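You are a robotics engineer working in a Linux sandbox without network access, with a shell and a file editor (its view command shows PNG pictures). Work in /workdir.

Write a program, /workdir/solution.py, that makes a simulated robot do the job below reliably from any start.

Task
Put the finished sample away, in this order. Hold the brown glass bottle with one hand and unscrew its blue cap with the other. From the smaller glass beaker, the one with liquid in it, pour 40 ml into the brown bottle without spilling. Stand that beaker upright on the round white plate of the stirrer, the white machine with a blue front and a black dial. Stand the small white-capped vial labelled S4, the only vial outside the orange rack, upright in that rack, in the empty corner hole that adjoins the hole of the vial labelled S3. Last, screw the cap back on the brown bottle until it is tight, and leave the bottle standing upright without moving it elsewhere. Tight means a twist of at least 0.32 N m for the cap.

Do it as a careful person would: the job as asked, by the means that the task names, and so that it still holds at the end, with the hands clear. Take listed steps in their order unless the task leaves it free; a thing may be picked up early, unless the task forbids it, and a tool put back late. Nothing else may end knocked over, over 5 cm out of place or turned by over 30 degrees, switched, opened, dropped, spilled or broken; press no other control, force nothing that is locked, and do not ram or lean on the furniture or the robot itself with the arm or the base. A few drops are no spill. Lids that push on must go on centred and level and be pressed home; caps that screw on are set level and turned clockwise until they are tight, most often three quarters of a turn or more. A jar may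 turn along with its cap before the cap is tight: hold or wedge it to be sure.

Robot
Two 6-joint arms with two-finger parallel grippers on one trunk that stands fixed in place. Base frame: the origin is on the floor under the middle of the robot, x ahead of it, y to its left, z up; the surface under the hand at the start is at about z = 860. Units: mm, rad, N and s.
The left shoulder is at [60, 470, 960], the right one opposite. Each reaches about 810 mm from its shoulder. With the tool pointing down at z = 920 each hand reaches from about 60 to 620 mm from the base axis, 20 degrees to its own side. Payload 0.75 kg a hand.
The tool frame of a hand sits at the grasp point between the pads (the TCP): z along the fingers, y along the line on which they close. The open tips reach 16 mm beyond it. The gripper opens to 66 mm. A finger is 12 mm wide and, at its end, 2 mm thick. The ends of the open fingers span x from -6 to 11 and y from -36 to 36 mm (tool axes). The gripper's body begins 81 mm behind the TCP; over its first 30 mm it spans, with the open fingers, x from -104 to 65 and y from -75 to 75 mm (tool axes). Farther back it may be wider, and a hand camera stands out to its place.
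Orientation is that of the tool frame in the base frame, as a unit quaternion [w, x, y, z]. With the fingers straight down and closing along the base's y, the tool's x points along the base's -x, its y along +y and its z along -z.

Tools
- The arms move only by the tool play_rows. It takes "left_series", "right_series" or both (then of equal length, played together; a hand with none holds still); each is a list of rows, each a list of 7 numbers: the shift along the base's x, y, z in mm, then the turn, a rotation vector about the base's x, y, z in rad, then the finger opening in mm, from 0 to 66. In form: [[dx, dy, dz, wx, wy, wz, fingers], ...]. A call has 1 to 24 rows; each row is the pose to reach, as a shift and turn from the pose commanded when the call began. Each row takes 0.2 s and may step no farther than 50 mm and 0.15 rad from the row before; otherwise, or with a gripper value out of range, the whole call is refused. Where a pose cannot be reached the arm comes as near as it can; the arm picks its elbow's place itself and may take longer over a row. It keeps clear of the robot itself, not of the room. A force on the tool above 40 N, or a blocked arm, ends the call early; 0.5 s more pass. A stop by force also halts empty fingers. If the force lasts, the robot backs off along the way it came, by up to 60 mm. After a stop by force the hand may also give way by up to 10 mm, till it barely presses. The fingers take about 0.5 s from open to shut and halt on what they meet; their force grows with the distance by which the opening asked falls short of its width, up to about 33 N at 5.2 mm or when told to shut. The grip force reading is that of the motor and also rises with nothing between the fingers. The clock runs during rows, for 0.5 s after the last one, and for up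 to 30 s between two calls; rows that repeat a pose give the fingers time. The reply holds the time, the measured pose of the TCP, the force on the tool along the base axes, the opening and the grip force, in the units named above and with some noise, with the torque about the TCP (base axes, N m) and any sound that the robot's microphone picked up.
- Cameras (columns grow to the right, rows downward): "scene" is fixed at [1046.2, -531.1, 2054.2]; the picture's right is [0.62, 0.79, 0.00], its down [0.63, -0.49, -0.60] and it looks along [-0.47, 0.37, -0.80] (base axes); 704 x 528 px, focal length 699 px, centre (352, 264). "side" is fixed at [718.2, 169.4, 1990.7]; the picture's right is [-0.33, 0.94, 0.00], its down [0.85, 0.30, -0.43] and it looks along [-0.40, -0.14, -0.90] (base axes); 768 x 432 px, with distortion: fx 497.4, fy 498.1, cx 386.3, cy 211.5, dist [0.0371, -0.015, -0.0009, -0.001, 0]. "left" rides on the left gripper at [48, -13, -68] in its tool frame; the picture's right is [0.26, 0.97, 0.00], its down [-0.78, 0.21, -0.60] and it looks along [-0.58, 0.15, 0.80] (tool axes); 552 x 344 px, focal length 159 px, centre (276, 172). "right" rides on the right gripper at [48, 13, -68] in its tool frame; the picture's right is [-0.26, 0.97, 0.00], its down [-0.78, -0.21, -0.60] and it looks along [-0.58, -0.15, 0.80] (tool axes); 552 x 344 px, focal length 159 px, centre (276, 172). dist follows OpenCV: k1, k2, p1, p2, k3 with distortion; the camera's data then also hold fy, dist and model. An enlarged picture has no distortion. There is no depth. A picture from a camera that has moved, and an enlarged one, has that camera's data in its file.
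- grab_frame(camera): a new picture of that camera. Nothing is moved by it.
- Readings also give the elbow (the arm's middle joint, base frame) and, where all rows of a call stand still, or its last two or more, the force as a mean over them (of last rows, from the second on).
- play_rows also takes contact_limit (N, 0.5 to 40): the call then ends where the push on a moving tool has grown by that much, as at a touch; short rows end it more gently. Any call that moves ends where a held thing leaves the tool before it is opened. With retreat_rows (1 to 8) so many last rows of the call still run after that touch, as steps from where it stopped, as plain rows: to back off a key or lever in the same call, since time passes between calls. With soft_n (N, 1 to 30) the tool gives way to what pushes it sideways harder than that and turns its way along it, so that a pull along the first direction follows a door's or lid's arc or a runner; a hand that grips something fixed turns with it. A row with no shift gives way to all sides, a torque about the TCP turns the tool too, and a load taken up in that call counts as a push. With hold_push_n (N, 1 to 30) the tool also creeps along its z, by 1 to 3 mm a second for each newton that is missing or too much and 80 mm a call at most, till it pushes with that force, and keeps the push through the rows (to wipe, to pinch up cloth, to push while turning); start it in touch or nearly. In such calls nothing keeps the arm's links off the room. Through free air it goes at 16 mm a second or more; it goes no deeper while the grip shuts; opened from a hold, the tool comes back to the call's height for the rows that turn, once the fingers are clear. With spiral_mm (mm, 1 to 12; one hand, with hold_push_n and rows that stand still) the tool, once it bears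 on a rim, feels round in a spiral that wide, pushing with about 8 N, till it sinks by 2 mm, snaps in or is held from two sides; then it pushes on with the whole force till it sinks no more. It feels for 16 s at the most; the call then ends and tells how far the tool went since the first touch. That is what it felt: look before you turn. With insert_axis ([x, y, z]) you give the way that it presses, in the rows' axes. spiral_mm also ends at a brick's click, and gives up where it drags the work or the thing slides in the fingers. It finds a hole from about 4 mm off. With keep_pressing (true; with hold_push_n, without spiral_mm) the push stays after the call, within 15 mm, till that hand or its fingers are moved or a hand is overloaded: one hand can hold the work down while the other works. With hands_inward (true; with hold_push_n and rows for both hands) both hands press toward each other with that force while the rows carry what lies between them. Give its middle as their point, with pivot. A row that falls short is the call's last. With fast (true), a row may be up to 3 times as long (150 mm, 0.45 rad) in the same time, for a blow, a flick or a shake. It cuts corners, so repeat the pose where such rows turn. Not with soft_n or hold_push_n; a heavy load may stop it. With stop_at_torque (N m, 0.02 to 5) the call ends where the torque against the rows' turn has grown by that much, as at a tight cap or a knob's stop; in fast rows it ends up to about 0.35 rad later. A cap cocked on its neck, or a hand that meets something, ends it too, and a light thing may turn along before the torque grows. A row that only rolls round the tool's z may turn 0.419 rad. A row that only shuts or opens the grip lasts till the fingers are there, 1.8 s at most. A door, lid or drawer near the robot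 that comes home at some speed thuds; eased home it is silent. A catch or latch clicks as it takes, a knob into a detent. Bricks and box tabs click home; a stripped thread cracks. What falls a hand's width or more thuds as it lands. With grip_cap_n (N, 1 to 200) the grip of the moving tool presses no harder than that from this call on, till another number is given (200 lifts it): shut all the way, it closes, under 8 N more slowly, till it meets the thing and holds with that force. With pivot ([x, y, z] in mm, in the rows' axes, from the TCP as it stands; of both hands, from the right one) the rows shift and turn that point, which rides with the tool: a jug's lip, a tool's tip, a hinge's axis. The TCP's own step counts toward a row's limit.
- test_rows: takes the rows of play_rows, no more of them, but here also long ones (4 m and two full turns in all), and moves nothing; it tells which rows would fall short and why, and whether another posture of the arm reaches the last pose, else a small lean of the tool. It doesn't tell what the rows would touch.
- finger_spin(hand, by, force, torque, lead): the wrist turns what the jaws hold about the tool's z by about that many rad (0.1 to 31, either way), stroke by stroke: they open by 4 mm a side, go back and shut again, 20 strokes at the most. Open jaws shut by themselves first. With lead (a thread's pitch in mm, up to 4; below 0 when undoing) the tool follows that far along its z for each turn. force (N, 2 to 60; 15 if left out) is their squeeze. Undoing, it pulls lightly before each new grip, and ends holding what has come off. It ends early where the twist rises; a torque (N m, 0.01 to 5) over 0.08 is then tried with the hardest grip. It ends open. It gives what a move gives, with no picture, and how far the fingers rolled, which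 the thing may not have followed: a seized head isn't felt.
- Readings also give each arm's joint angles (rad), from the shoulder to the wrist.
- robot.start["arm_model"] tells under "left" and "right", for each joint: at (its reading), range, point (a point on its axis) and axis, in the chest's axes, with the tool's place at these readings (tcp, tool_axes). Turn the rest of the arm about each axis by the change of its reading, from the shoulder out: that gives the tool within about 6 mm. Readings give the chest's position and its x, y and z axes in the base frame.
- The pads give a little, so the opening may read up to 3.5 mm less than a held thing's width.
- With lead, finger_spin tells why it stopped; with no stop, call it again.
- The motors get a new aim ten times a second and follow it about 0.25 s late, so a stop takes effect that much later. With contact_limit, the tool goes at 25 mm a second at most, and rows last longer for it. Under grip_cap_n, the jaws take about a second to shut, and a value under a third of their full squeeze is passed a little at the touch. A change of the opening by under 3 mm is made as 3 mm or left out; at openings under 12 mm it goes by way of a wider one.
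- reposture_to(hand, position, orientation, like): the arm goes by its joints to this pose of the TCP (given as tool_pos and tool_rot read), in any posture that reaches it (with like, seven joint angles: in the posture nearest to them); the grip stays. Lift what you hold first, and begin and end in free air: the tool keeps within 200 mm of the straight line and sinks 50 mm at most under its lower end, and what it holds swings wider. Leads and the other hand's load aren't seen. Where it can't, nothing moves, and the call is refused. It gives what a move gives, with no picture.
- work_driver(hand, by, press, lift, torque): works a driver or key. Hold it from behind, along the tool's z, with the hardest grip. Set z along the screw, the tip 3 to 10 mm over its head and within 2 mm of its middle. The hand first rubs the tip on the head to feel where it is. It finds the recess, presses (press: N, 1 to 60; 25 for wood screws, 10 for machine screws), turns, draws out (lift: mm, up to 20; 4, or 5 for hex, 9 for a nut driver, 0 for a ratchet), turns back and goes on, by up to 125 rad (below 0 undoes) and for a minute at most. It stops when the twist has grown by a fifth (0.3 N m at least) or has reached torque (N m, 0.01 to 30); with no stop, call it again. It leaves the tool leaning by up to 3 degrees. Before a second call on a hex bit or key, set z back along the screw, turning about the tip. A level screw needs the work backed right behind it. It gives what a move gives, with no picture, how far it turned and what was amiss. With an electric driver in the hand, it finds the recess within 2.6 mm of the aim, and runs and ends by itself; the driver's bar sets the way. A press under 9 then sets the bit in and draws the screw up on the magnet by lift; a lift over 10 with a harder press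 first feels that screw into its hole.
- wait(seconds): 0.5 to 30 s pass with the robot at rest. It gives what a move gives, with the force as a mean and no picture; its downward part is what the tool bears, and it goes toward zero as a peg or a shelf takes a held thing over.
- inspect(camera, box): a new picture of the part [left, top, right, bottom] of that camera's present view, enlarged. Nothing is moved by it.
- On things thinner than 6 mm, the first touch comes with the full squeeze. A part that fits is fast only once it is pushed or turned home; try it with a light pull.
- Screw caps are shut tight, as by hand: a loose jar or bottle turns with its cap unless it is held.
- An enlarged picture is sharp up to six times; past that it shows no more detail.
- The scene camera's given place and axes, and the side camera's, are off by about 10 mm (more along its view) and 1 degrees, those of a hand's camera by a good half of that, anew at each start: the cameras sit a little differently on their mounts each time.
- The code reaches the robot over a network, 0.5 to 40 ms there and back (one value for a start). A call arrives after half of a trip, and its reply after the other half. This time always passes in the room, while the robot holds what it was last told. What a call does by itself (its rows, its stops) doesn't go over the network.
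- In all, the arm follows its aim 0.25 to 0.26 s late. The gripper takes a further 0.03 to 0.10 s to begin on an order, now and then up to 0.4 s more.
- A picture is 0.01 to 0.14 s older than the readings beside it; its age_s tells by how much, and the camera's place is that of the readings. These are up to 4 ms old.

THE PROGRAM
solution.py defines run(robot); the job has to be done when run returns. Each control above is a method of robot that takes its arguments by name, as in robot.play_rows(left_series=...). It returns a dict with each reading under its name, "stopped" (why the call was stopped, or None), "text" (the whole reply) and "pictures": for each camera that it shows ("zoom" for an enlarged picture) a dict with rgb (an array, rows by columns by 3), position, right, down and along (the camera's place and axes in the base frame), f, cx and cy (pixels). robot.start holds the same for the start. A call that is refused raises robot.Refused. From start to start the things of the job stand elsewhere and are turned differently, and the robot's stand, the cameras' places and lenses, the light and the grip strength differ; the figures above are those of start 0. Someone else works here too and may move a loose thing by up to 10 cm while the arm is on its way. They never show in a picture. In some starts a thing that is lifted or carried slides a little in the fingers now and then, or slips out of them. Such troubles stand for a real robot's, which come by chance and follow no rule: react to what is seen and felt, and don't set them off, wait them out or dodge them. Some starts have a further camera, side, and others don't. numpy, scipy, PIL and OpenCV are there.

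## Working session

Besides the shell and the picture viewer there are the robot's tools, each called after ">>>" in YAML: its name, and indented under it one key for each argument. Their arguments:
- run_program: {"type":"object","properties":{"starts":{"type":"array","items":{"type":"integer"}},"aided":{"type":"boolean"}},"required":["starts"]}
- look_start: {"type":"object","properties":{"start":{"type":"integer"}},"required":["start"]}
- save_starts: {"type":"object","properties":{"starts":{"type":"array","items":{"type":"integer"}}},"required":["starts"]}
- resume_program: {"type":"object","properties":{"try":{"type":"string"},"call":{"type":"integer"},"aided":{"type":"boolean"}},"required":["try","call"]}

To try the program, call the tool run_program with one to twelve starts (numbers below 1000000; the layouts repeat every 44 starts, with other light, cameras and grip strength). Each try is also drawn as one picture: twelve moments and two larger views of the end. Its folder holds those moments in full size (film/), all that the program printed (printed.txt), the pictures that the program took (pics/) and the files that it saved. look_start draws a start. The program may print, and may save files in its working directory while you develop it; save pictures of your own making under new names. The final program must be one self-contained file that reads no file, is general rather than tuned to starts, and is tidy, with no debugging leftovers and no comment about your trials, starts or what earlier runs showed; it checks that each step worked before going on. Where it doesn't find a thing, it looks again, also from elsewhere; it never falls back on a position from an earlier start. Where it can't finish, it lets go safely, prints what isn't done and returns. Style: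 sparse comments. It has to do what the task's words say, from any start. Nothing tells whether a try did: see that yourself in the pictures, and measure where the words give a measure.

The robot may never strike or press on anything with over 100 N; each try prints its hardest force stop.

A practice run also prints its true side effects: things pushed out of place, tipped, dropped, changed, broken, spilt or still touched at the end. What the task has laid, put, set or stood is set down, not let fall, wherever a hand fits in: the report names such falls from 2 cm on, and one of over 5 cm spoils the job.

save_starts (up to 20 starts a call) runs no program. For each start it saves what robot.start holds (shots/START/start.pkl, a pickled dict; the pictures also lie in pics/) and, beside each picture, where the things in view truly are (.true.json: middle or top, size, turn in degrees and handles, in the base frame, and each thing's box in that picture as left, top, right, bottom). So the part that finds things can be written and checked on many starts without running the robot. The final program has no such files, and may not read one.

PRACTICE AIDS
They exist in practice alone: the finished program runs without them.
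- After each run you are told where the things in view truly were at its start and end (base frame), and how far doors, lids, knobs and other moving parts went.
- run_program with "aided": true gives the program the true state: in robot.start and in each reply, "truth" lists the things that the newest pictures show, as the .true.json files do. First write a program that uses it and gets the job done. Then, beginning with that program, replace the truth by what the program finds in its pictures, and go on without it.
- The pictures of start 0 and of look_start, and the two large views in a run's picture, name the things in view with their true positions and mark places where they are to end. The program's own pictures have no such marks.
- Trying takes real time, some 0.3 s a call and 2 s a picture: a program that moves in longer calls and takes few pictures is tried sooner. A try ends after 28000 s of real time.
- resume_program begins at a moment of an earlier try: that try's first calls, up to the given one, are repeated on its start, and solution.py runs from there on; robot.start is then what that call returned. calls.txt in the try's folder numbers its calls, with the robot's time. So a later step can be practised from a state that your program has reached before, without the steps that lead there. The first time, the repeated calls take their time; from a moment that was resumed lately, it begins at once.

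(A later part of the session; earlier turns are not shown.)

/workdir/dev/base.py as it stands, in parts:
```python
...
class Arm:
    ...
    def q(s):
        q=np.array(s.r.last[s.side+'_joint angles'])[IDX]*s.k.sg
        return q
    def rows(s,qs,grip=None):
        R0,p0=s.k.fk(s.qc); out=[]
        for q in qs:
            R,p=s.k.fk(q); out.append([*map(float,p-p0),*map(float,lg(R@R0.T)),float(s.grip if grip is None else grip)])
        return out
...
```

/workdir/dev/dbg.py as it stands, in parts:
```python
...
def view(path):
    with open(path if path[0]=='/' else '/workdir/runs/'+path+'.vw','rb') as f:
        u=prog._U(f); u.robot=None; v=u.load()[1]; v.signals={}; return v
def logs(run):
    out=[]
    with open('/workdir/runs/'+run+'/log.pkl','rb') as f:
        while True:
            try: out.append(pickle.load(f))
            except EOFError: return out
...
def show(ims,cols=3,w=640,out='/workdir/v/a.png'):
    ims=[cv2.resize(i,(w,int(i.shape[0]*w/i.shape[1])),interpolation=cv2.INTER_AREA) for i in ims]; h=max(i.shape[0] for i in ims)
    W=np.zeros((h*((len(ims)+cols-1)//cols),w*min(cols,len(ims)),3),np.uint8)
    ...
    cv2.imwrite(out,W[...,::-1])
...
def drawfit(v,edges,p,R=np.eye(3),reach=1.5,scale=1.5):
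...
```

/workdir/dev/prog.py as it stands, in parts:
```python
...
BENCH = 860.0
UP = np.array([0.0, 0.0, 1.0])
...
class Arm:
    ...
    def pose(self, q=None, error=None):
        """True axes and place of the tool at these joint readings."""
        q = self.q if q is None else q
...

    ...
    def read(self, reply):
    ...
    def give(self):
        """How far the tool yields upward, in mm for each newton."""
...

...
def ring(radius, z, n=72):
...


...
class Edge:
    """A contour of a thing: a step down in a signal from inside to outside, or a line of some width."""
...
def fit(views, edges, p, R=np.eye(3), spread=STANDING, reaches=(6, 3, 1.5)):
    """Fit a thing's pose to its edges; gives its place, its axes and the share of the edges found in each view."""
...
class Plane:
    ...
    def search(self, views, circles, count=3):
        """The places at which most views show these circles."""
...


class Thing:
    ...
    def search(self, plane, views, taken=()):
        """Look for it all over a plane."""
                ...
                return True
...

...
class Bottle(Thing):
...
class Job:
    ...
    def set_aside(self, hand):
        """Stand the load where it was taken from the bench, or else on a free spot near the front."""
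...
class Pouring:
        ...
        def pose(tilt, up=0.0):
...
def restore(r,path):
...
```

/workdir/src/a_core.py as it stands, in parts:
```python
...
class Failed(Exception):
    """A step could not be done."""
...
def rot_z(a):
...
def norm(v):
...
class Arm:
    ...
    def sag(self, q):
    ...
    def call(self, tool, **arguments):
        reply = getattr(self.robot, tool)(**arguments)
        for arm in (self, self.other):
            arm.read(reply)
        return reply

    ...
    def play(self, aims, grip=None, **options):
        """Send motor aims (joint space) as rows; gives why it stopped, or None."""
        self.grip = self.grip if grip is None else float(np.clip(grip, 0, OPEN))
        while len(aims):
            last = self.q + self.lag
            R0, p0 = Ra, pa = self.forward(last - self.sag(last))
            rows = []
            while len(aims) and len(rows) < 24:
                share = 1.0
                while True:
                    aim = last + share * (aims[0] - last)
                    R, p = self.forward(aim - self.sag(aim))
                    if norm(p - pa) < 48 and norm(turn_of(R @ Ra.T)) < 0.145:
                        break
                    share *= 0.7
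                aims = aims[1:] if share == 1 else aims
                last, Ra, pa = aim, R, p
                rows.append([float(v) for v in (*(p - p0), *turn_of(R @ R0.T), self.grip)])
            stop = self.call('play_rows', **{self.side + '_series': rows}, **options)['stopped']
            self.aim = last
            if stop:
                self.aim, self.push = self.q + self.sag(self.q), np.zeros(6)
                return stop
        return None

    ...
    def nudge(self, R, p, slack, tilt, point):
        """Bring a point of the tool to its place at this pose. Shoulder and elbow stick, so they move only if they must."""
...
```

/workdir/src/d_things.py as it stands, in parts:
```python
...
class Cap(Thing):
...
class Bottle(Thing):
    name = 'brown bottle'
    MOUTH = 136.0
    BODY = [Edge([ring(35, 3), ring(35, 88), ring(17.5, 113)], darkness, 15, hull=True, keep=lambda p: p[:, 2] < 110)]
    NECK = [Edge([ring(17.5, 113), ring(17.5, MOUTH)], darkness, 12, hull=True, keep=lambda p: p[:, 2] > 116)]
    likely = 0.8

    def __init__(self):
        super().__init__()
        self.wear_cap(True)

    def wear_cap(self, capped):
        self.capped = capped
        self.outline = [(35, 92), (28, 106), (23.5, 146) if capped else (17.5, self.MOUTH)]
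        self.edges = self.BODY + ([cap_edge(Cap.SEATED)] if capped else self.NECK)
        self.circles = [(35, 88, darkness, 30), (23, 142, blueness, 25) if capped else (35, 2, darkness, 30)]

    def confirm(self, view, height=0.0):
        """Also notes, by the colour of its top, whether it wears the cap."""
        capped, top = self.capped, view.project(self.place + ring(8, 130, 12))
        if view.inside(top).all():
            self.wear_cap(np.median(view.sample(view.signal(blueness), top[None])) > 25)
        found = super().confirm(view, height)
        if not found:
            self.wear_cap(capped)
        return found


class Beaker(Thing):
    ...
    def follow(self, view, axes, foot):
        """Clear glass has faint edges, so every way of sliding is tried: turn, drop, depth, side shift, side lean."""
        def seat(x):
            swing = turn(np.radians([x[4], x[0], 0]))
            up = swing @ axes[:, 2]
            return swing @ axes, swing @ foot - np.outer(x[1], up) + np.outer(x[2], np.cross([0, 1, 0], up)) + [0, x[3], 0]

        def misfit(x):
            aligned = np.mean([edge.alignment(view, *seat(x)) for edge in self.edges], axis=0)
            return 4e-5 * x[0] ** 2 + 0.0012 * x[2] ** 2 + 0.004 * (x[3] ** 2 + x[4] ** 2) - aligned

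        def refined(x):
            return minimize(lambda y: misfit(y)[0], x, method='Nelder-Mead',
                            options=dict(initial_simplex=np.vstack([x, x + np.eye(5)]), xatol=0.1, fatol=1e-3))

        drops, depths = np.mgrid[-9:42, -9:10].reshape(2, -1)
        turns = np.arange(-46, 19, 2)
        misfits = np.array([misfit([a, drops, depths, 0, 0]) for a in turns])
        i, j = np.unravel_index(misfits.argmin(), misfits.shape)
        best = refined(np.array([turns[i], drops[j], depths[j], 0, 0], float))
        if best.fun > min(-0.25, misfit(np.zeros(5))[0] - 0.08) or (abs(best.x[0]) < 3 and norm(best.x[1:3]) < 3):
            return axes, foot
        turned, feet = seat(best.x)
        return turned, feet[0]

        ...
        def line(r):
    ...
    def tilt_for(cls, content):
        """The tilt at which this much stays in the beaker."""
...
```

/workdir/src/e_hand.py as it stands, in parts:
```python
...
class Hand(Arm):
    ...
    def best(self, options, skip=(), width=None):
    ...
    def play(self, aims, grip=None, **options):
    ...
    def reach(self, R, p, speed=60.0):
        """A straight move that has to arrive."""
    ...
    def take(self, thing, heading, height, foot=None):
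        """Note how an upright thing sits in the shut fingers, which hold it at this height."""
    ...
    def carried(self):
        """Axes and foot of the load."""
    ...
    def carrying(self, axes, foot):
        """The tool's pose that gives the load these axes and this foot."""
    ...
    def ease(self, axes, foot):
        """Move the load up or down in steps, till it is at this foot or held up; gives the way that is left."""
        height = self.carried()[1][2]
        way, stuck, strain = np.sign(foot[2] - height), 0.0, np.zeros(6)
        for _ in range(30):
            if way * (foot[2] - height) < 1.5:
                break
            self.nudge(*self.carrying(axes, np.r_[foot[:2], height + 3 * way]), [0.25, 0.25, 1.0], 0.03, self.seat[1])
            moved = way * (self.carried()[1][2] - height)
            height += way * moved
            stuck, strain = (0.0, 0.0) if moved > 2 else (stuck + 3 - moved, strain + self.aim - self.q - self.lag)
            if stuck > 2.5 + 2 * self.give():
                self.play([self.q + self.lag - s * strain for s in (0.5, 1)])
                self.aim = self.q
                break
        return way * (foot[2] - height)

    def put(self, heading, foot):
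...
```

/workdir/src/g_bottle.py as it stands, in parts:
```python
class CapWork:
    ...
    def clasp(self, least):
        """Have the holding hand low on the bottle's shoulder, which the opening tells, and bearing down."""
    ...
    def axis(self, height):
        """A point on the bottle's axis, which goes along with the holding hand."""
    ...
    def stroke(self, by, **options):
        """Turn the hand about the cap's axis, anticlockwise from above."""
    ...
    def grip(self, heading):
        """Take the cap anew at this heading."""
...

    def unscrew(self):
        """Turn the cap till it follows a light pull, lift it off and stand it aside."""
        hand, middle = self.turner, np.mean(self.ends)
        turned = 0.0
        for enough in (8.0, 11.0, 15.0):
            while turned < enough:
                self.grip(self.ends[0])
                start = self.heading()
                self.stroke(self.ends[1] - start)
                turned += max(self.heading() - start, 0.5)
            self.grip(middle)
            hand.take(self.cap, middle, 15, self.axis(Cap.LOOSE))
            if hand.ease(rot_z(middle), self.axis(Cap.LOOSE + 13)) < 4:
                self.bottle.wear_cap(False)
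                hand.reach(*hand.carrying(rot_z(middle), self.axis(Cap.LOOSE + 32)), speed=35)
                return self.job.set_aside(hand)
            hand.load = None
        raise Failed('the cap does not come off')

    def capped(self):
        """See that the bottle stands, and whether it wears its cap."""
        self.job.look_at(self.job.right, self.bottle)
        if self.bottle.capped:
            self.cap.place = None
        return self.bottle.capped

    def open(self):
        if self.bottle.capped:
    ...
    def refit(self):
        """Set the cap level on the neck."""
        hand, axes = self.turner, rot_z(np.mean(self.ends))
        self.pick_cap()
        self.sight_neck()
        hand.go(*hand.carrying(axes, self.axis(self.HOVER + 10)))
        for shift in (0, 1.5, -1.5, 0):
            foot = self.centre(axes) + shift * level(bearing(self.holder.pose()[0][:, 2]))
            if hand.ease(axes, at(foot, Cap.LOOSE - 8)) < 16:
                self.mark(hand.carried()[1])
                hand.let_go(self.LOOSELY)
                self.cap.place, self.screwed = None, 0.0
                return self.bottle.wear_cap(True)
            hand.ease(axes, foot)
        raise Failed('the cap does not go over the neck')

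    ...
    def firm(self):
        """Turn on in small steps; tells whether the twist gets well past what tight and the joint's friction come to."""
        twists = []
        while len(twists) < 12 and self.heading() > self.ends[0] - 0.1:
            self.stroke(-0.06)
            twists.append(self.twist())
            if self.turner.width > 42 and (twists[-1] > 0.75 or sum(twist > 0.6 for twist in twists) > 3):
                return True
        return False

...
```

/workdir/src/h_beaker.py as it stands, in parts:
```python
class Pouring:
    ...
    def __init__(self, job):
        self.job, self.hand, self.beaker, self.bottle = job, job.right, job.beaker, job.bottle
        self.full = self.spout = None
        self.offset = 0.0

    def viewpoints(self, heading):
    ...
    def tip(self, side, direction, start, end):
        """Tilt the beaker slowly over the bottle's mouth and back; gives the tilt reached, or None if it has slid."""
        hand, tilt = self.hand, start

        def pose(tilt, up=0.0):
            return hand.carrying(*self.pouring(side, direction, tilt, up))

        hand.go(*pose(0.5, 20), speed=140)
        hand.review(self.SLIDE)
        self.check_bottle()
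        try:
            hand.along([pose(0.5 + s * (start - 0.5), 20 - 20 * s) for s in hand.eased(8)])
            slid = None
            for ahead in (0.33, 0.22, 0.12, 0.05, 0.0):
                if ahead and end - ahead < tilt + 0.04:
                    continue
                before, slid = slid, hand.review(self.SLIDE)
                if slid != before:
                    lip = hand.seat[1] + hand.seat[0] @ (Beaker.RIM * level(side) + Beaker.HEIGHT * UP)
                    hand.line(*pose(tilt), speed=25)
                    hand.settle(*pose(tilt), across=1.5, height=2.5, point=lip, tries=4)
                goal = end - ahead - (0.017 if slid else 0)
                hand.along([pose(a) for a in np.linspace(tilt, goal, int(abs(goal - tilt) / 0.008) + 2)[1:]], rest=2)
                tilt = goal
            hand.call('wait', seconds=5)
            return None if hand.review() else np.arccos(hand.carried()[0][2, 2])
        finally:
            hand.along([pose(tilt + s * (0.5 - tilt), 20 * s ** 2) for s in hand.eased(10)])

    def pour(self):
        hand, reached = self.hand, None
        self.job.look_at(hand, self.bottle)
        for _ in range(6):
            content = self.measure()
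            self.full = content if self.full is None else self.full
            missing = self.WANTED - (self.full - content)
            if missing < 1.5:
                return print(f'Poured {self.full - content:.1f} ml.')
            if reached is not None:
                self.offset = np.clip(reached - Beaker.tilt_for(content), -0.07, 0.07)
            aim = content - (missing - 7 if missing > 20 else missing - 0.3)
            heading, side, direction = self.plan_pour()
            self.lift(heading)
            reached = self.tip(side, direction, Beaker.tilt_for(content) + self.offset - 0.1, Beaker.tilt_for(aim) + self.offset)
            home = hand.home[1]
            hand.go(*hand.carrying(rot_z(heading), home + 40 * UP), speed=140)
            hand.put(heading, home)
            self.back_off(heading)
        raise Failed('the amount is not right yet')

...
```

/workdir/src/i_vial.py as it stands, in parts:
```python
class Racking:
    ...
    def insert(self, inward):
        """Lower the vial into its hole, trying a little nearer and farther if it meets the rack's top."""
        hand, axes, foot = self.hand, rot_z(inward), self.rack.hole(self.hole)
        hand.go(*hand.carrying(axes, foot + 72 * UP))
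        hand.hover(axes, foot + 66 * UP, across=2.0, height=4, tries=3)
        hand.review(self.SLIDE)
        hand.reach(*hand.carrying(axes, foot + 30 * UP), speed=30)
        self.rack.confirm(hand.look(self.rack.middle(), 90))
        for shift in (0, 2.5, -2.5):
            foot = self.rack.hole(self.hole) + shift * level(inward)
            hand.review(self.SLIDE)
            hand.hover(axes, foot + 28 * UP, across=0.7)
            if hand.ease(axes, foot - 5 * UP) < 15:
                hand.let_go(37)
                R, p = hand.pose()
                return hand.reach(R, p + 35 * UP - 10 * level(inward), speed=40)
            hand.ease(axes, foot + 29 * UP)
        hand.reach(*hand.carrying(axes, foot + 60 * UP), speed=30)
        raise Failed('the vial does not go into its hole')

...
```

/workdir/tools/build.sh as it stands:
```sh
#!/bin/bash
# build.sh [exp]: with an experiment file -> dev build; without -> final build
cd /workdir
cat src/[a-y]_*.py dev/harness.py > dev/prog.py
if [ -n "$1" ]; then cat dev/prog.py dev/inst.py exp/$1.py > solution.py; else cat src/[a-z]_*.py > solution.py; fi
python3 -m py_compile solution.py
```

```bash
cd /workdir && cat dev/n1.py dev/cap1.py | head -60; ls runs/*/ | grep -i 'neck\|^n[0-9]' | head -20; grep -l 'refit' runs/*/log.txt; grep -h 'Bottle.*refit' runs/024*/log.txt | cut -c1-170
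```

```text
from dbg import *
O=pickle.load(open('/workdir/runs/%s/out.pkl'%sys.argv[1],'rb'))
for rad in sorted({o[0] for o in O}):
  for mode in sorted({o[1] for o in O}):
    s=''
    for t in range(3):
        M=np.array([o[3] for o in O if o[:3]==(rad,mode,t)]); s+=' | xy %.2f z %.2f'%(np.sqrt((M[:,:2]**2).sum(1).mean()),np.sqrt((M[:,2]**2).mean()))
    print(rad,mode,s)
if len(sys.argv)>2:
  for o in O:
    if o[0]==int(sys.argv[2]) and o[1]==int(sys.argv[3]): print(o[2],o[3],'step',1e3*o[4][[0,1,2,4]],'got',1e3*o[5][[0,1,2,4]],'lag',1e3*o[6][[0,1,2,4]],1e3*o[7][[0,1,2,4]])
from dbg import *
import re
def under(view,foot):
    near=unit((view.p-foot)*[1,1,0])
    return [Edge([ring(23.7,0),ring(23.7,25),ring(23.1,26)],blueness,15,hull=True,keep=lambda p:p[:,2]>2),
            Edge([ring(23.5,0,90)],darkness,8,keep=lambda p:p@near>12)]
ims=[]
for s in (99,102,88,119,93,131):
    run='024_start%d'%s; L={e['n']:e['out'] for e in logs(run)}; row=[]
    for l in open('/workdir/runs/'+run+'/log.txt'):
        if 'seen_cap<' not in l and 'Bottle refit' not in l: continue
        n=int(l[1:].split()[0]); neck='Bottle' in l
        v=view(glob.glob('/workdir/runs/%s/f%03d_*%s.vw'%(run,n,'Bottle' if neck else 'Cap'))[0])
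        nm='lab bottle' if neck else 'cap'
        T=[t for k in range(n-3,n+1) for t in L[k].get('truth',[]) if t['name']==nm]
        if not T: continue
        T=T[-1]
        if neck: row.append('NECK %s'%(v.fit[2][0]+68*UP-T['centre'])); continue
        p0=v.fit[0]; E=under(v,p0)
        res=[fit([v],E,p0+d*UP,spread=(3,3,5,0.03,0.03,1e-5),reaches=(6,3,1.5,1.0)) for d in (-6,0,6)]
        p,R,sh=max(res,key=lambda r:r[2][0])
        e=p+13*R[:,2]-T['centre']
        row.append('%d:%s %.2f t%.0f/%d'%(n,e,sh[0],np.degrees(np.arccos(R[2,2])),T['tilt']))
        if s in(99,102) and n in (72,129,319,405,464,343,396,432): ims.append(drawfit(v,E,p,R,scale=1))
    print(s,' | '.join(row))
show(ims,4,414)
n0.png
n0.vw
n1.png
n1.vw
n2.png
n2.vw
runs/024_start102/log.txt
runs/024_start99/log.txt
runs/030_start131/log.txt
runs/030_start99/log.txt
[305 t574] fit Bottle refit<close<run sh 0.73 [359.2  26.    2.3] moved [ 1.  -1.6  1.3] tilt0.0 err [ 1.2 -0.   2.3]
[296 t550] fit Bottle refit<close<run sh 0.77 [423.4   2.7   1.2] moved [ 0.4 -0.5  0.7] tilt0.0 err [-1.6  1.7  1.2]
[369 t656] fit Bottle refit<close<run sh 0.75 [424.6   4.6   1. ] moved [ 0.3 -0.1  1.4] tilt0.0 err [-2.4  1.6  1. ]
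```

```bash
cd /workdir && cat > dev/neck.py <<'E'
from dbg import *
cases=[('024_start102',305),('024_start99',296),('024_start99',369),('030_start131',602),('030_start131',734),('030_start131',871),('030_start99',404)]
ims=[]
for run,n in cases:
    L={e['n']:e['out'] for e in logs(run)}
    v=view(glob.glob('/workdir/runs/%s/f%03d_*Bottle.vw'%(run,n))[0])
    T=[t for k in range(n-3,n+1) for t in L[k].get('truth',[]) if t['name']=='lab bottle'][-1]
    row=[]
    for r,either in ((17.5,False),(18.5,False),(18.5,True)):
        E=[Edge([ring(r,113),ring(r,136)],darkness,8 if either else 12,hull=True,either=either,keep=lambda p:p[:,2]>118)]
        p,R,sh=fit([v],E,v.fit[0],spread=(4,4,3,1e-5,1e-5,1e-5),reaches=(6,3,1.5,1.0))
        row.append('%s %.2f'%(p+68*UP-T['centre'],sh[0]))
    print(run,n,' | '.join(row),T['tilt'],T.get('size'))
    ims.append(drawfit(v,E,p,R,scale=1.5))
show(ims,3,620)
E
python3 dev/neck.py; python3 dev/cap1.py 2>&1 | cut -c1-900
```

```text
024_start102 305 [1.3 0.  2.3] 0.65 | [-0.2  0.2 -0.2] 0.86 | [1.4 1.2 2.5] 0.90 0 [70.0, 70.0, 136.0]
024_start99 296 [-1.6  1.7  1.2] 0.80 | [-2.3  2.3  0. ] 0.84 | [-0.7  3.7  2.8] 0.88 0 [70.0, 70.0, 136.0]
024_start99 369 [-2.4  1.6  1. ] 0.74 | [-3.2  2.1 -0.3] 0.84 | [-1.7  3.4  2.3] 0.88 0 [70.0, 70.0, 136.0]
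030_start131 602 [-5.4  3.1 -4.5] 0.92 | [-3.1  0.4 -0.8] 0.94 | [-3.1  0.4 -0.8] 0.98 0 [70.0, 70.0, 136.0]
030_start131 734 [-4.7  2.3 -3.5] 0.80 | [-2.7  0.4 -1. ] 0.88 | [-2.7  0.4 -1. ] 0.90 0 [70.0, 70.0, 136.0]
030_start131 871 [-5.1  3.1 -2.9] 0.84 | [-3.1  1.1 -0.2] 0.86 | [-3.2  1.2 -0.5] 0.88 0 [70.0, 70.0, 136.0]
030_start99 404 [-3.3  1.5  1.6] 0.66 | [-4.1  2.1  0.3] 0.84 | [-2.5  3.5  3.1] 0.88 0 [70.0, 70.0, 136.0]
99 72:[-4.3  0.6 -1.5] 0.75 t1/1 | 129:[-2.3 -1.  -0.5] 0.73 t1/1 | NECK [-1.6  1.7  1.2] | 314:[-3.2  0.9  0. ] 0.75 t3/2 | 319:[-3.4  0.9  0.8] 0.75 t4/2 | 328:[-3.9  1.3  0.9] 0.75 t4/2 | 337:[-4.  -0.3 -0.8] 0.76 t4/3 | 340:[-4.1  0.9 -0.4] 0.78 t5/4 | NECK [-2.4  1.6  1. ] | 388:[-4.2  2.4 -2.7] 0.76 t1/0 | 393:[-3.7  1.8 -4.2] 0.71 t2/0 | 400:[-3.7  1.8 -5.3] 0.74 t2/0 | 405:[-3.3  2.7 -3.5] 0.95 t1/0 | 413:[-2.8  3.9 -2.5] 0.73 t3/0 | 423:[-4.   3.3 -4.7] 0.78 t2/0 | 430:[-3.3  2.8 -5.6] 0.67 t1/1 | 440:[-4.1  3.8 -6. ] 0.71 t2/1 | 450:[-2.6  5.6 -3.3] 0.72 t3/1 | 464:[-2.   2.7 -9. ] 0.73 t2/0
102 73:[-1.   0.3 -1. ] 0.73 t2/0 | 127:[ 0.3  1.1 -3. ] 0.79 t1/1 | NECK [ 1.2 -0.   2.3] | 324:[-0.8 -0.1 -0.5] 0.82 t1/0 | 331:[-1.2  0.9 -0. ] 0.81 t1/0 | 337:[-0.7  0.5  1. ] 0.82 t1/0 | 343:[-1.5  0.3 -0.1] 0.80 t2/0 | 348:[-1.3  0.5 -0.1] 0.95 t1/0 | 357:[-2.7  1.6  0.4] 0.81 t1/1 | 366:[-2.8  2.6  0.9] 0.90 t1/1 | 377:[-3.   0.8 -1.2] 0.84 t1/1 | 396:[ 1.2 -0.4 -4.5] 0.94 t1/0 | 419:[-1.8  0.2 -7.9] 0.89 t1/2 | 432:[-3.2  0.2 -9.6] 0.81 t2/1
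88 71:[-4.1 -1.4 -3.3] 0.70 t1/0 | 95:[-4.1 -2.4 -3. ] 0.74 t1/0
119 69:[-7.1  3.8 -0.8] 0.81 t2/0 | 129:[-9.3  2.  -6.7] 0.84 t1/1 | 158:[-7.9  2.5 -9.5] 0.77 t1/1 | 204:[-6.6  2.  -8.6] 0.62 t5/9
93 71:[-3.5 -2.8  2.7] 0.67 t3/0 | 156:[-3.5 -2.9  0.2] 0.73 t3/0 | 199:[-1.4 -5.4 -0.6] 0.25 t0/1
131 76:[-1.5  1.5 -0.9] 0.76 t3/0 | 145:[-1.5  2.  -0. ] 0.76 t1/0 | 187:[-0.5  1.9 -3.6] 0.82 t1/1 | 212:[8.7 3.1 3.5] 0.19 t0/2
```

View /workdir/v/a.png

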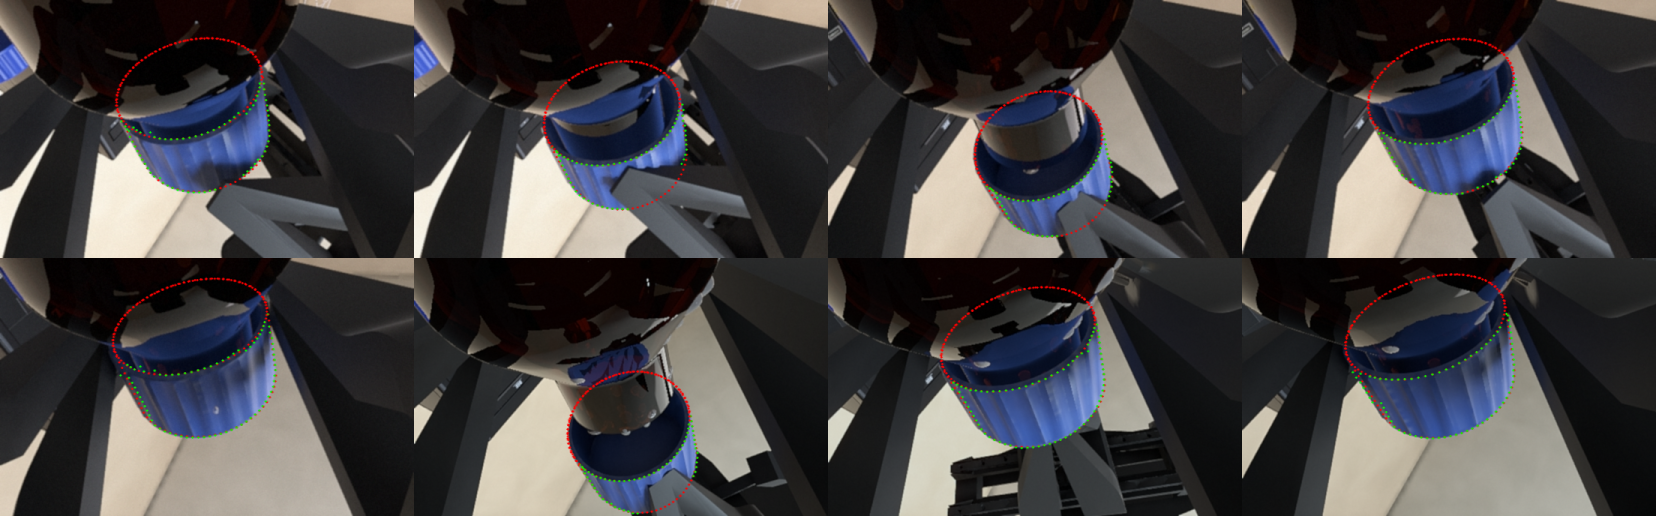

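```bash
cd /workdir && sed -i 's/((17.5,False),(18.5,False),(18.5,True))/((18.5,True),(18.5,False))/; s/ims.append(drawfit(v,E,p,R,scale=1.5))/ims.append(drawfit(v,E,p,R,scale=2)[250:688,250:850])/; s/show(ims,3,620)/show(ims,4,480,"\/workdir\/v\/b.png")/' dev/neck.py && python3 dev/neck.py >/dev/null
```

```text
(no output)
```

View /workdir/v/b.png

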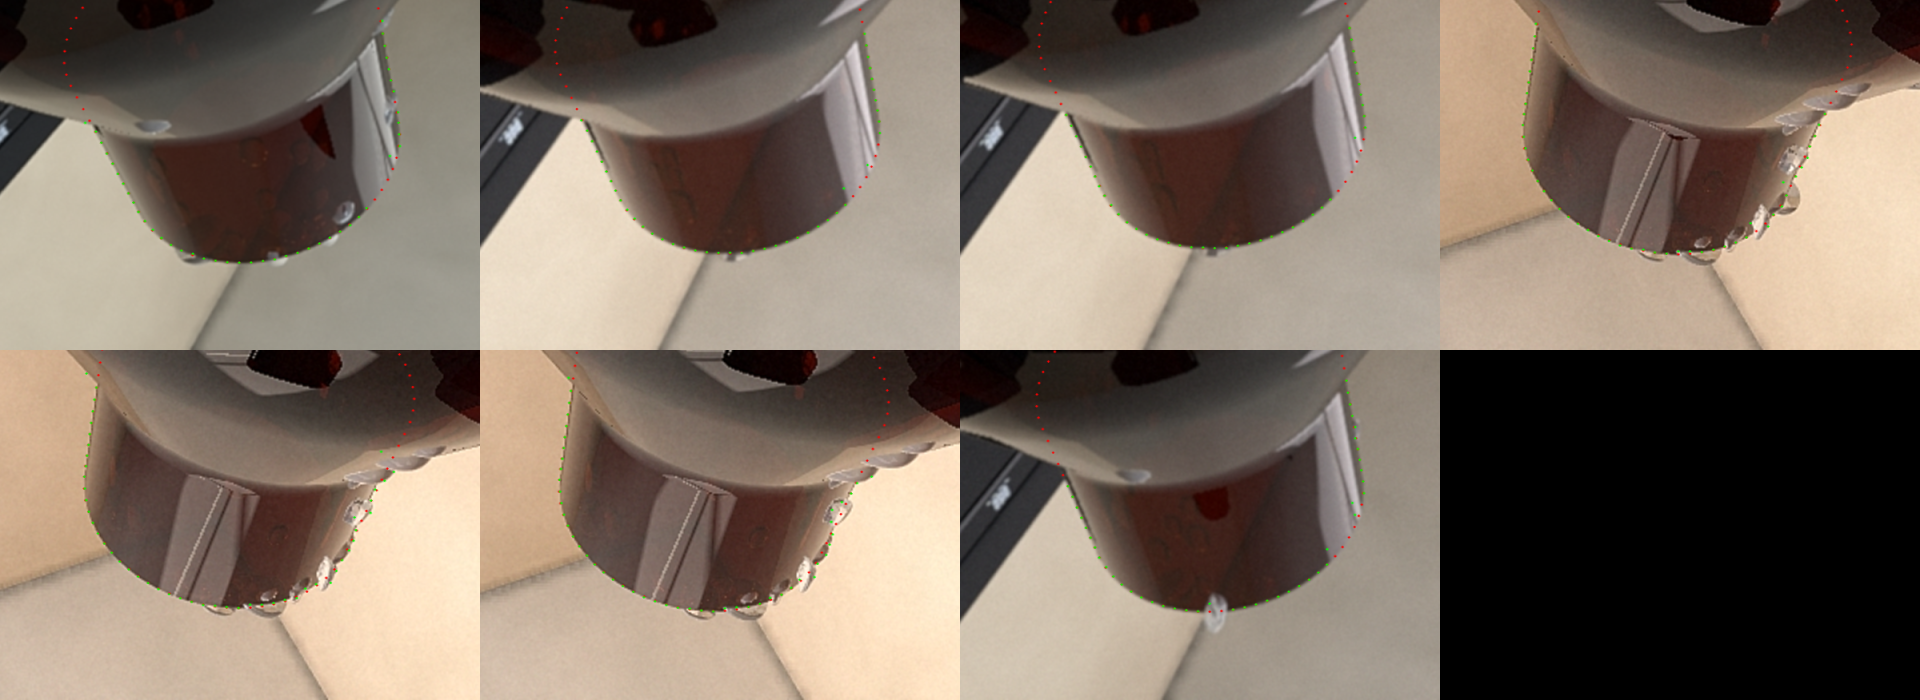

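```bash
cd /workdir && cat > dev/ez.py <<'E'
from dbg import *
run,side,a,b=sys.argv[1],sys.argv[2],int(sys.argv[3]),int(sys.argv[4])
job=restore(None,run+'/s1')[1][0]; h=getattr(job,side)
prev=None
for e in logs(run):
    if a-1<=e['n']<=b and side+'_tool_pos' in e['out']:
        h.read(e['out']); q=h.q.copy(); rows=e['kw'].get(side+'_series')
        if prev is not None: print(e['n'],e['call'][:4],None if not rows else (len(rows),np.array(rows[-1][:3]),rows[-1][6]),'dq',1e3*(q-prev)[[0,1,2,4]],'p',h.pose()[1]-[0,0,BENCH],np.array(e['out'][side+'_ft_force']),'w',h.width,'hz %.1f'%(e['out'][h.other.side+'_tool_pos'][2]-860),'give %.2f'%h.give())
        prev=q
E
python3 dev/ez.py 030_start131 right 111 121; echo; python3 dev/ez.py 030_start131 right 146 152; echo;  python3 dev/ez.py 030_start131 right 183 188; echo; python3 dev/ez.py 030_start131 right 667 676;  echo; python3 dev/ez.py 030_start99 left 144 150
```

```text
111 play (1, array([ 0.4, -0.5,  8.3]), 0.0) dq [ -2.3   1.3 -15.7  13.9] p [412.2 -85.3 154.5] [-20.5 -17.1 -10. ] w 45.8 hz 107.9 give 1.57
112 play (3, array([0., 0., 0.]), 56.0) dq [-1.2 -0.1 -1.2 -2. ] p [413.1 -85.3 154.9] [-5.1 -5.  -0.9] w 55.7 hz 107.9 give 1.57
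113 play (15, array([-0.9, -0.9, 11.1]), 56.0) dq [  68.1  -80.8  142.4 -174.7] p [415.  -83.2 151.9] [18.4 19.8  6.7] w 55.7 hz 107.9 give 1.62
114 play (7, array([ -4.3,  -1.4, -10.1]), 56.0) dq [  8.2  -8.   40.4 -19.3] p [411.1 -85.8 143.1] [15.4 16.4  3.1] w 55.7 hz 107.9 give 1.58
115 play (7, array([ 0.5,  2. , -4.5]), 56.0) dq [ 0.  -1.2  1.9 -1.2] p [410.5 -85.6 143.2] [8.6 9.5 3. ] w 55.7 hz 107.9 give 1.58
116 play (3, array([0., 0., 0.]), 0.0) dq [ 0.5 -1.2  1.3 -1.9] p [410.4 -85.4 143.4] [10.2 10.8  4.6] w 45.2 hz 107.9 give 1.58
117 play (7, array([ 1.7, -0.4,  4.3]), 0.0) dq [-1.1  0.6 -0.9  2. ] p [410.4 -85.6 143.3] [ -6.3  -5.3 -13.2] w 45.2 hz 108.0 give 1.58
118 play (7, array([-0.2,  0.4,  2.4]), 0.0) dq [-0.3  1.9 -4.5  9.9] p [409.6 -86.1 143.4] [-11.6 -11.1 -17.5] w 45.2 hz 108.1 give 1.57
119 play (2, array([-0.6, -1. , -4.7]), 0.0) dq [-0.   0.5 -0.3  0.1] p [409.6 -86.1 143.3] [ -5.6  -5.  -11.1] w 45.2 hz 108.0 give 1.57
120 play (1, array([0., 0., 0.]), 0.0) dq [-0.1  0.5 -1.5  1.8] p [409.6 -86.1 143.4] [ -6.5  -5.8 -10.9] w 45.2 hz 108.0 give 1.57
121 play (3, array([0., 0., 0.]), 56.0) dq [-1.4 -0.9 -0.9  0.2] p [409.9 -86.2 144.2] [-5.3 -4.8 -7.6] w 56.3 hz 107.9 give 1.57

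146 play (7, array([-1.4, -0.6, -5.6]), 56.0) dq [  2.8  -0.4  11.6 -11.5] p [408.1 -86.2 142.9] [7.5 8.  3.1] w 55.7 hz 112.5 give 1.59
147 play (3, array([0., 0., 0.]), 0.0) dq [-3.6 -0.   0.2 -0.2] p [409.6 -87.5 142.9] [ 2.6  1.5 -0.3] w 45.2 hz 112.2 give 1.59
148 play (7, array([0.1, 2.4, 8.1]), 0.0) dq [ 0.   0.2 -2.4  7.3] p [409.  -88.2 143.3] [-13.3 -16.4 -18.6] w 45.2 hz 112.4 give 1.58
149 play (7, array([-0.6,  1.7,  3. ]), 0.0) dq [  0.2   9.6 -17.5  20.7] p [408.8 -88.1 143.5] [-16.4 -20.6 -22.4] w 45.2 hz 112.4 give 1.56
150 play (7, array([0.3, 2.3, 2.2]), 0.0) dq [-1.4  4.5 -7.   5.2] p [409.4 -87.8 143.3] [ -4.8  -8.1 -10.8] w 45.2 hz 112.3 give 1.56
151 play (2, array([ 1.2, -5.4, -3.8]), 0.0) dq [-0.5  0.   0.   0. ] p [409.3 -87.8 143.3] [ -6.5  -7.5 -12.5] w 45.2 hz 112.3 give 1.56
152 play (1, array([0., 0., 0.]), 0.0) dq [ 0.5  0.6 -0.5  0.2] p [409.2 -87.6 143.2] [ -6.7  -8.  -12.4] w 45.2 hz 112.3 give 1.56

183 play (7, array([-7.5,  1. , -8.6]), 56.0) dq [ 14.8 -16.   55.5 -35.3] p [408.8 -87.1 142.1] [18.1 19.1  5.5] w 56.0 hz 108.6 give 1.56
184 play (3, array([0., 0., 0.]), 0.0) dq [-0.8 -4.   7.1 -7.1] p [409.3 -87.9 142.1] [16.9 16.6  2.8] w 45.5 hz 108.7 give 1.57
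185 play (7, array([0.5, 2.5, 1.1]), 0.0) dq [ 0.  -0.6  0.3  1. ] p [409.1 -88.1 142.2] [-10.  -14.  -13.9] w 45.5 hz 108.8 give 1.56
186 play (7, array([-0.8,  1.2,  1.7]), 0.0) dq [ 0.3  1.6 -2.6  4. ] p [408.8 -88.1 142.1] [ -6.6  -9.9 -12. ] w 45.5 hz 108.9 give 1.56
187 play (2, array([ 1.4, -2.2, -5.5]), 0.0) dq [ 0.4 -0.   0.1  0.1] p [408.9 -88.2 142.1] [3.7 1.5 0.6] w 45.5 hz 108.8 give 1.56
188 play (1, array([0., 0., 0.]), 0.0) dq [ 0.1  0.1  0.  -0.1] p [408.9 -88.2 142.1] [ 3.2  1.7 -0.9] w 45.5 hz 108.8 give 1.56

668 play (7, array([ 0.5,  0.2, -4.1]), 0.0) dq [ 0.3  1.4  4.7 -8.2] p [406.5 -82.1 157.3] [-2.  -2.2  5.9] w 45.2 hz 107.2 give 1.54
669 play (7, array([ 0.9, -1.4, -3.9]), 0.0) dq [ -0.3  -2.7   7.7 -14.2] p [407.4 -81.3 156.6] [ 5.9  7.9 15. ] w 45.2 hz 107.2 give 1.55
670 play (7, array([-1.3, -1.4, -2.4]), 0.0) dq [-0.2 -3.7  6.7 -5.7] p [407.3 -81.6 156.5] [-0.5  0.6  8.5] w 45.2 hz 107.2 give 1.55
671 play (7, array([-1.3, -1.2, -1.5]), 0.0) dq [-0.3 -5.   7.4 -5. ] p [407.  -82.2 156.8] [-1.   0.   9.2] w 45.2 hz 107.2 give 1.55
672 play (2, array([2.7, 2.6, 2.5]), 0.0) dq [-0.  -0.1 -0.1  0. ] p [407.  -82.2 156.9] [ 0.5 -0.9 10.6] w 45.2 hz 107.2 give 1.55
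673 play (7, array([-0.8,  0.2,  5.5]), 0.0) dq [-0.5  3.4 -7.2 10.5] p [406.8 -82.7 157.1] [-11.5 -14.2  -4.1] w 45.2 hz 107.2 give 1.55
674 play (7, array([-1.3,  0.6,  1.7]), 0.0) dq [ 0.4  1.3 -2.   3. ] p [406.6 -82.8 157. ] [-11.9 -13.8  -5.3] w 45.2 hz 107.3 give 1.54
675 play (2, array([ 0.9,  0.2, -3.4]), 0.0) dq [-0.1  0.1  0.  -0.1] p [406.6 -82.8 157. ] [-3.1 -4.   4.2] w 45.2 hz 107.2 give 1.54
676 play (6, array([ 1. ,  1.2, 25.3]), 0.0) dq [  -0.3   37.1 -123.1  115. ] p [407.  -82.1 174.7] [-17.1 -18.6  -9.9] w 45.2 hz 107.3 give 1.51

144 play (7, array([-0.8, -1. , -1.3]), 56.0) dq [-2.  -0.6  1.7 -0.3] p [419.2  -2.1 144. ] [ 3.2 -4.   4.4] w 56.5 hz 104.9 give 2.33
145 play (3, array([0., 0., 0.]), 0.0) dq [-0.5  0.2  1.  -7.2] p [420.4  -2.4 144. ] [ 2.2 -1.7  2. ] w 45.0 hz 104.8 give 2.34
146 play (7, array([ 1.2, -2. ,  9. ]), 0.0) dq [ 0.3 -0.  -4.7  5.3] p [420.5  -2.3 145.4] [-11.8  15.2  -8.9] w 45.0 hz 104.8 give 2.34
147 play (7, array([-0.5, -0.2,  3. ]), 0.0) dq [ -0.8   0.2 -11.8   8.9] p [420.6  -2.9 149. ] [-13.3  16.5  -8.1] w 45.0 hz 104.9 give 2.35
148 play (7, array([-0.4,  0.2,  3.5]), 0.0) dq [ 0.1 -0.1 -6.8  7.2] p [420.6  -2.9 151.1] [-10.   12.9  -8.2] w 45.0 hz 104.9 give 2.35
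149 play (7, array([-0.6,  0.3,  3. ]), 0.0) dq [ -1.1   0.2 -21.4  23.2] p [419.8  -3.  157.2] [-13.6  16.2  -9.1] w 45.0 hz 104.9 give 2.34
150 play (6, array([ 1.6, -0.2, 13.4]), 0.0) dq [ -0.7   2.4 -67.1  58.8] p [420.3  -3.3 176.4] [-17.   21.3  -9.8] w 45.0 hz 104.9 give 2.35
```

```bash
cd /workdir && python3 - <<'E'
import re
def sub(f,a,b):
    s=open('src/'+f).read(); assert s.count(a)==1,(f,a,s.count(a)); open('src/'+f,'w').write(s.replace(a,b))
sub('a_core.py','''                self.aim, self.push = self.q + self.sag(self.q), np.zeros(6)
                return stop''','''                for arm in (self, self.other):
                    arm.aim, arm.push = arm.q + arm.sag(arm.q), np.zeros(6)
                return stop''')
sub('d_things.py','''[ring(35, 3), ring(35, 88), ring(17.5, 113)]''','''[ring(35, 3), ring(35, 88), ring(18.5, 112)]''')
sub('d_things.py','''Edge([ring(17.5, 113), ring(17.5, MOUTH)], darkness, 12, hull=True, keep=lambda p: p[:, 2] > 116)''','''Edge([ring(18.5, 112), ring(18.5, MOUTH)], darkness, 12, hull=True, keep=lambda p: p[:, 2] > 118)''')
sub('d_things.py','''(17.5, self.MOUTH)]''','''(18.5, self.MOUTH)]''')
sub('d_things.py','''        if best.fun > min(-0.25, misfit(np.zeros(5))[0] - 0.08) or (abs(best.x[0]) < 3 and norm(best.x[1:3]) < 3):
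            return axes, foot
''','''        unmoved = min(misfit([0, *np.mgrid[-2.5:3:0.5, -3:3.5:0.5].reshape(2, -1), y, 0]).min() for y in (-1, -0.5, 0, 0.5, 1))
        if best.fun > min(-0.25, unmoved - 0.065):
            return axes, foot
''')
sub('e_hand.py','''        """Move the load up or down in steps, till it is at this foot or held up; gives the way that is left."""
        height = self.carried()[1][2]
        way, stuck, strain = np.sign(foot[2] - height), 0.0, np.zeros(6)
        for _ in range(30):
            if way * (foot[2] - height) < 1.5:
                break
            self.nudge(*self.carrying(axes, np.r_[foot[:2], height + 3 * way]), [0.25, 0.25, 1.0], 0.03, self.seat[1])
            moved = way * (self.carried()[1][2] - height)
            height += way * moved
            stuck, strain = (0.0, 0.0) if moved > 2 else (stuck + 3 - moved, strain + self.aim - self.q - self.lag)
            if stuck > 2.5 + 2 * self.give():
                self.play([self.q + self.lag - s * strain for s in (0.5, 1)])
                self.aim = self.q
                break
        return way * (foot[2] - height)
''','''        """Lower the load in steps, till it is at this foot or held up; gives the way that is left."""
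        start = height = self.carried()[1][2]
        stuck, strain = 0.0, np.zeros(6)
        for _ in range(30):
            if height < foot[2] + 1.5:
                break
            self.nudge(*self.carrying(axes, np.r_[foot[:2], height - 3]), [0.25, 0.25, 1.0], 0.03, self.seat[1])
            moved = height - self.carried()[1][2]
            height -= moved
            stuck, strain = (0.0, 0.0) if moved > 2 else (stuck + 3 - moved, strain + self.aim - self.q - self.lag)
            if stuck > (2.5 + 2 * self.give()) * (1 if height < start - 2 else 2):
                self.play([self.q + self.lag - s * strain for s in (0.5, 1)])
                self.aim = self.q
                break
        return height - foot[2]
''')
sub('g_bottle.py','''    def unscrew(self):
        """Turn the cap till it follows a light pull, lift it off and stand it aside."""
        hand, middle = self.turner, np.mean(self.ends)
        turned = 0.0
        for enough in (8.0, 11.0, 15.0):
            while turned < enough:
                self.grip(self.ends[0])
                start = self.heading()
                self.stroke(self.ends[1] - start)
                turned += max(self.heading() - start, 0.5)
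            self.grip(middle)
            hand.take(self.cap, middle, 15, self.axis(Cap.LOOSE))
            if hand.ease(rot_z(middle), self.axis(Cap.LOOSE + 13)) < 4:
                self.bottle.wear_cap(False)
                hand.reach(*hand.carrying(rot_z(middle), self.axis(Cap.LOOSE + 32)), speed=35)
                return self.job.set_aside(hand)
            hand.load = None
        raise Failed('the cap does not come off')
''','''    def span(self):
        """How far the turning hand is above the holding one."""
        return self.turner.pose()[1][2] - self.holder.pose()[1][2]

    def comes_off(self, span):
        """Pull lightly on the cap, which was gripped at this span; tells whether it follows."""
        hand = self.turner
        R, p = hand.pose()
        pull = 9 + 5 * hand.give()
        if self.span() < span + 8:
            hand.line(R, p + pull * UP, speed=25, rest=1)
        if self.span() > span + 8 and hand.width > 42:
            return True
        hand.line(R, hand.pose()[1] - 0.6 * pull * UP, speed=25)
        return False

    def unscrew(self):
        """Turn the cap till it follows a light pull, lift it off and stand it aside."""
        hand, turned = self.turner, 0.0
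        while turned < 18:
            self.grip(self.ends[0])
            start, span = self.heading(), self.span()
            self.stroke(self.ends[1] - start)
            turned += max(self.heading() - start, 0.5)
            if (turned > 7.3 or self.span() > span + 5) and self.comes_off(span):
                break
        else:
            raise Failed('the cap does not come off')
        self.bottle.wear_cap(False)
        middle, heading = np.mean(self.ends), self.heading()
        hand.take(self.cap, heading, 15, hand.pose()[1] - (self.GRIP - Cap.LOOSE) * UP)
        hand.reach(*hand.carrying(rot_z(heading), self.axis(self.HOVER + 2)), speed=35)
        self.stroke(middle - heading)
        hand.home = middle, self.axis(Cap.LOOSE)
        self.job.set_aside(hand)
''')
sub('g_bottle.py','''        for shift in (0, 1.5, -1.5, 0):''','''        for shift in (0, 1.6, -1.6, 3.0, -3.0):''')
sub('g_bottle.py','''            hand.ease(axes, foot)
''','''            hand.reach(*hand.carrying(axes, foot + 4 * UP), speed=25)
''')
sub('g_bottle.py','''        twists = []
        while''','''        twists = []
        self.clasp(50)
        while''')
sub('i_vial.py','''            hand.ease(axes, foot + 29 * UP)
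''','''            hand.reach(*hand.carrying(axes, foot + 34 * UP), speed=25)
''')
sub('h_beaker.py','''        self.offset = 0.0
''','''        self.offset = -0.01
''')
sub('h_beaker.py','''                goal = end - ahead - (0.017 if slid else 0)
''','''                doubt = hand.pose()[0][2] @ (hand.seat[0] - hand.first_seat[0])[:, 2]
                goal = end - ahead - (0.017 + max(doubt, 0) if slid else 0)
''')
sub('h_beaker.py','''np.clip(reached - Beaker.tilt_for(content), -0.07, 0.07)''','''np.clip(reached - Beaker.tilt_for(content), -0.03, self.offset + 0.017)''')
sub('h_beaker.py','''missing - 7 if''','''missing - 8 if''')
E
tools/build.sh f1 && echo ok
```

```text
ok
```

```bash
cd /workdir && cat > tools/ed.py <<'E'
def sub(f,a,b):
    s=open('/workdir/src/'+f).read(); assert s.count(a)==1,(f,a,s.count(a)); open('/workdir/src/'+f,'w').write(s.replace(a,b))
E
PYTHONPATH=tools python3 - <<'E'
from ed import sub
sub('h_beaker.py','''                if slid != before:
''','''                if slid != before:
                    tilt = min(tilt, np.arccos(hand.carried()[0][2, 2]))
''')
sub('g_bottle.py','''            self.cap.place = None
        return self.bottle.capped''','''            self.cap.place = None
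        elif self.cap.place is None:
            self.job.search(self.job.right, self.cap)
        return self.bottle.capped''')
E
tools/build.sh f1
```

```text
(no output)
```

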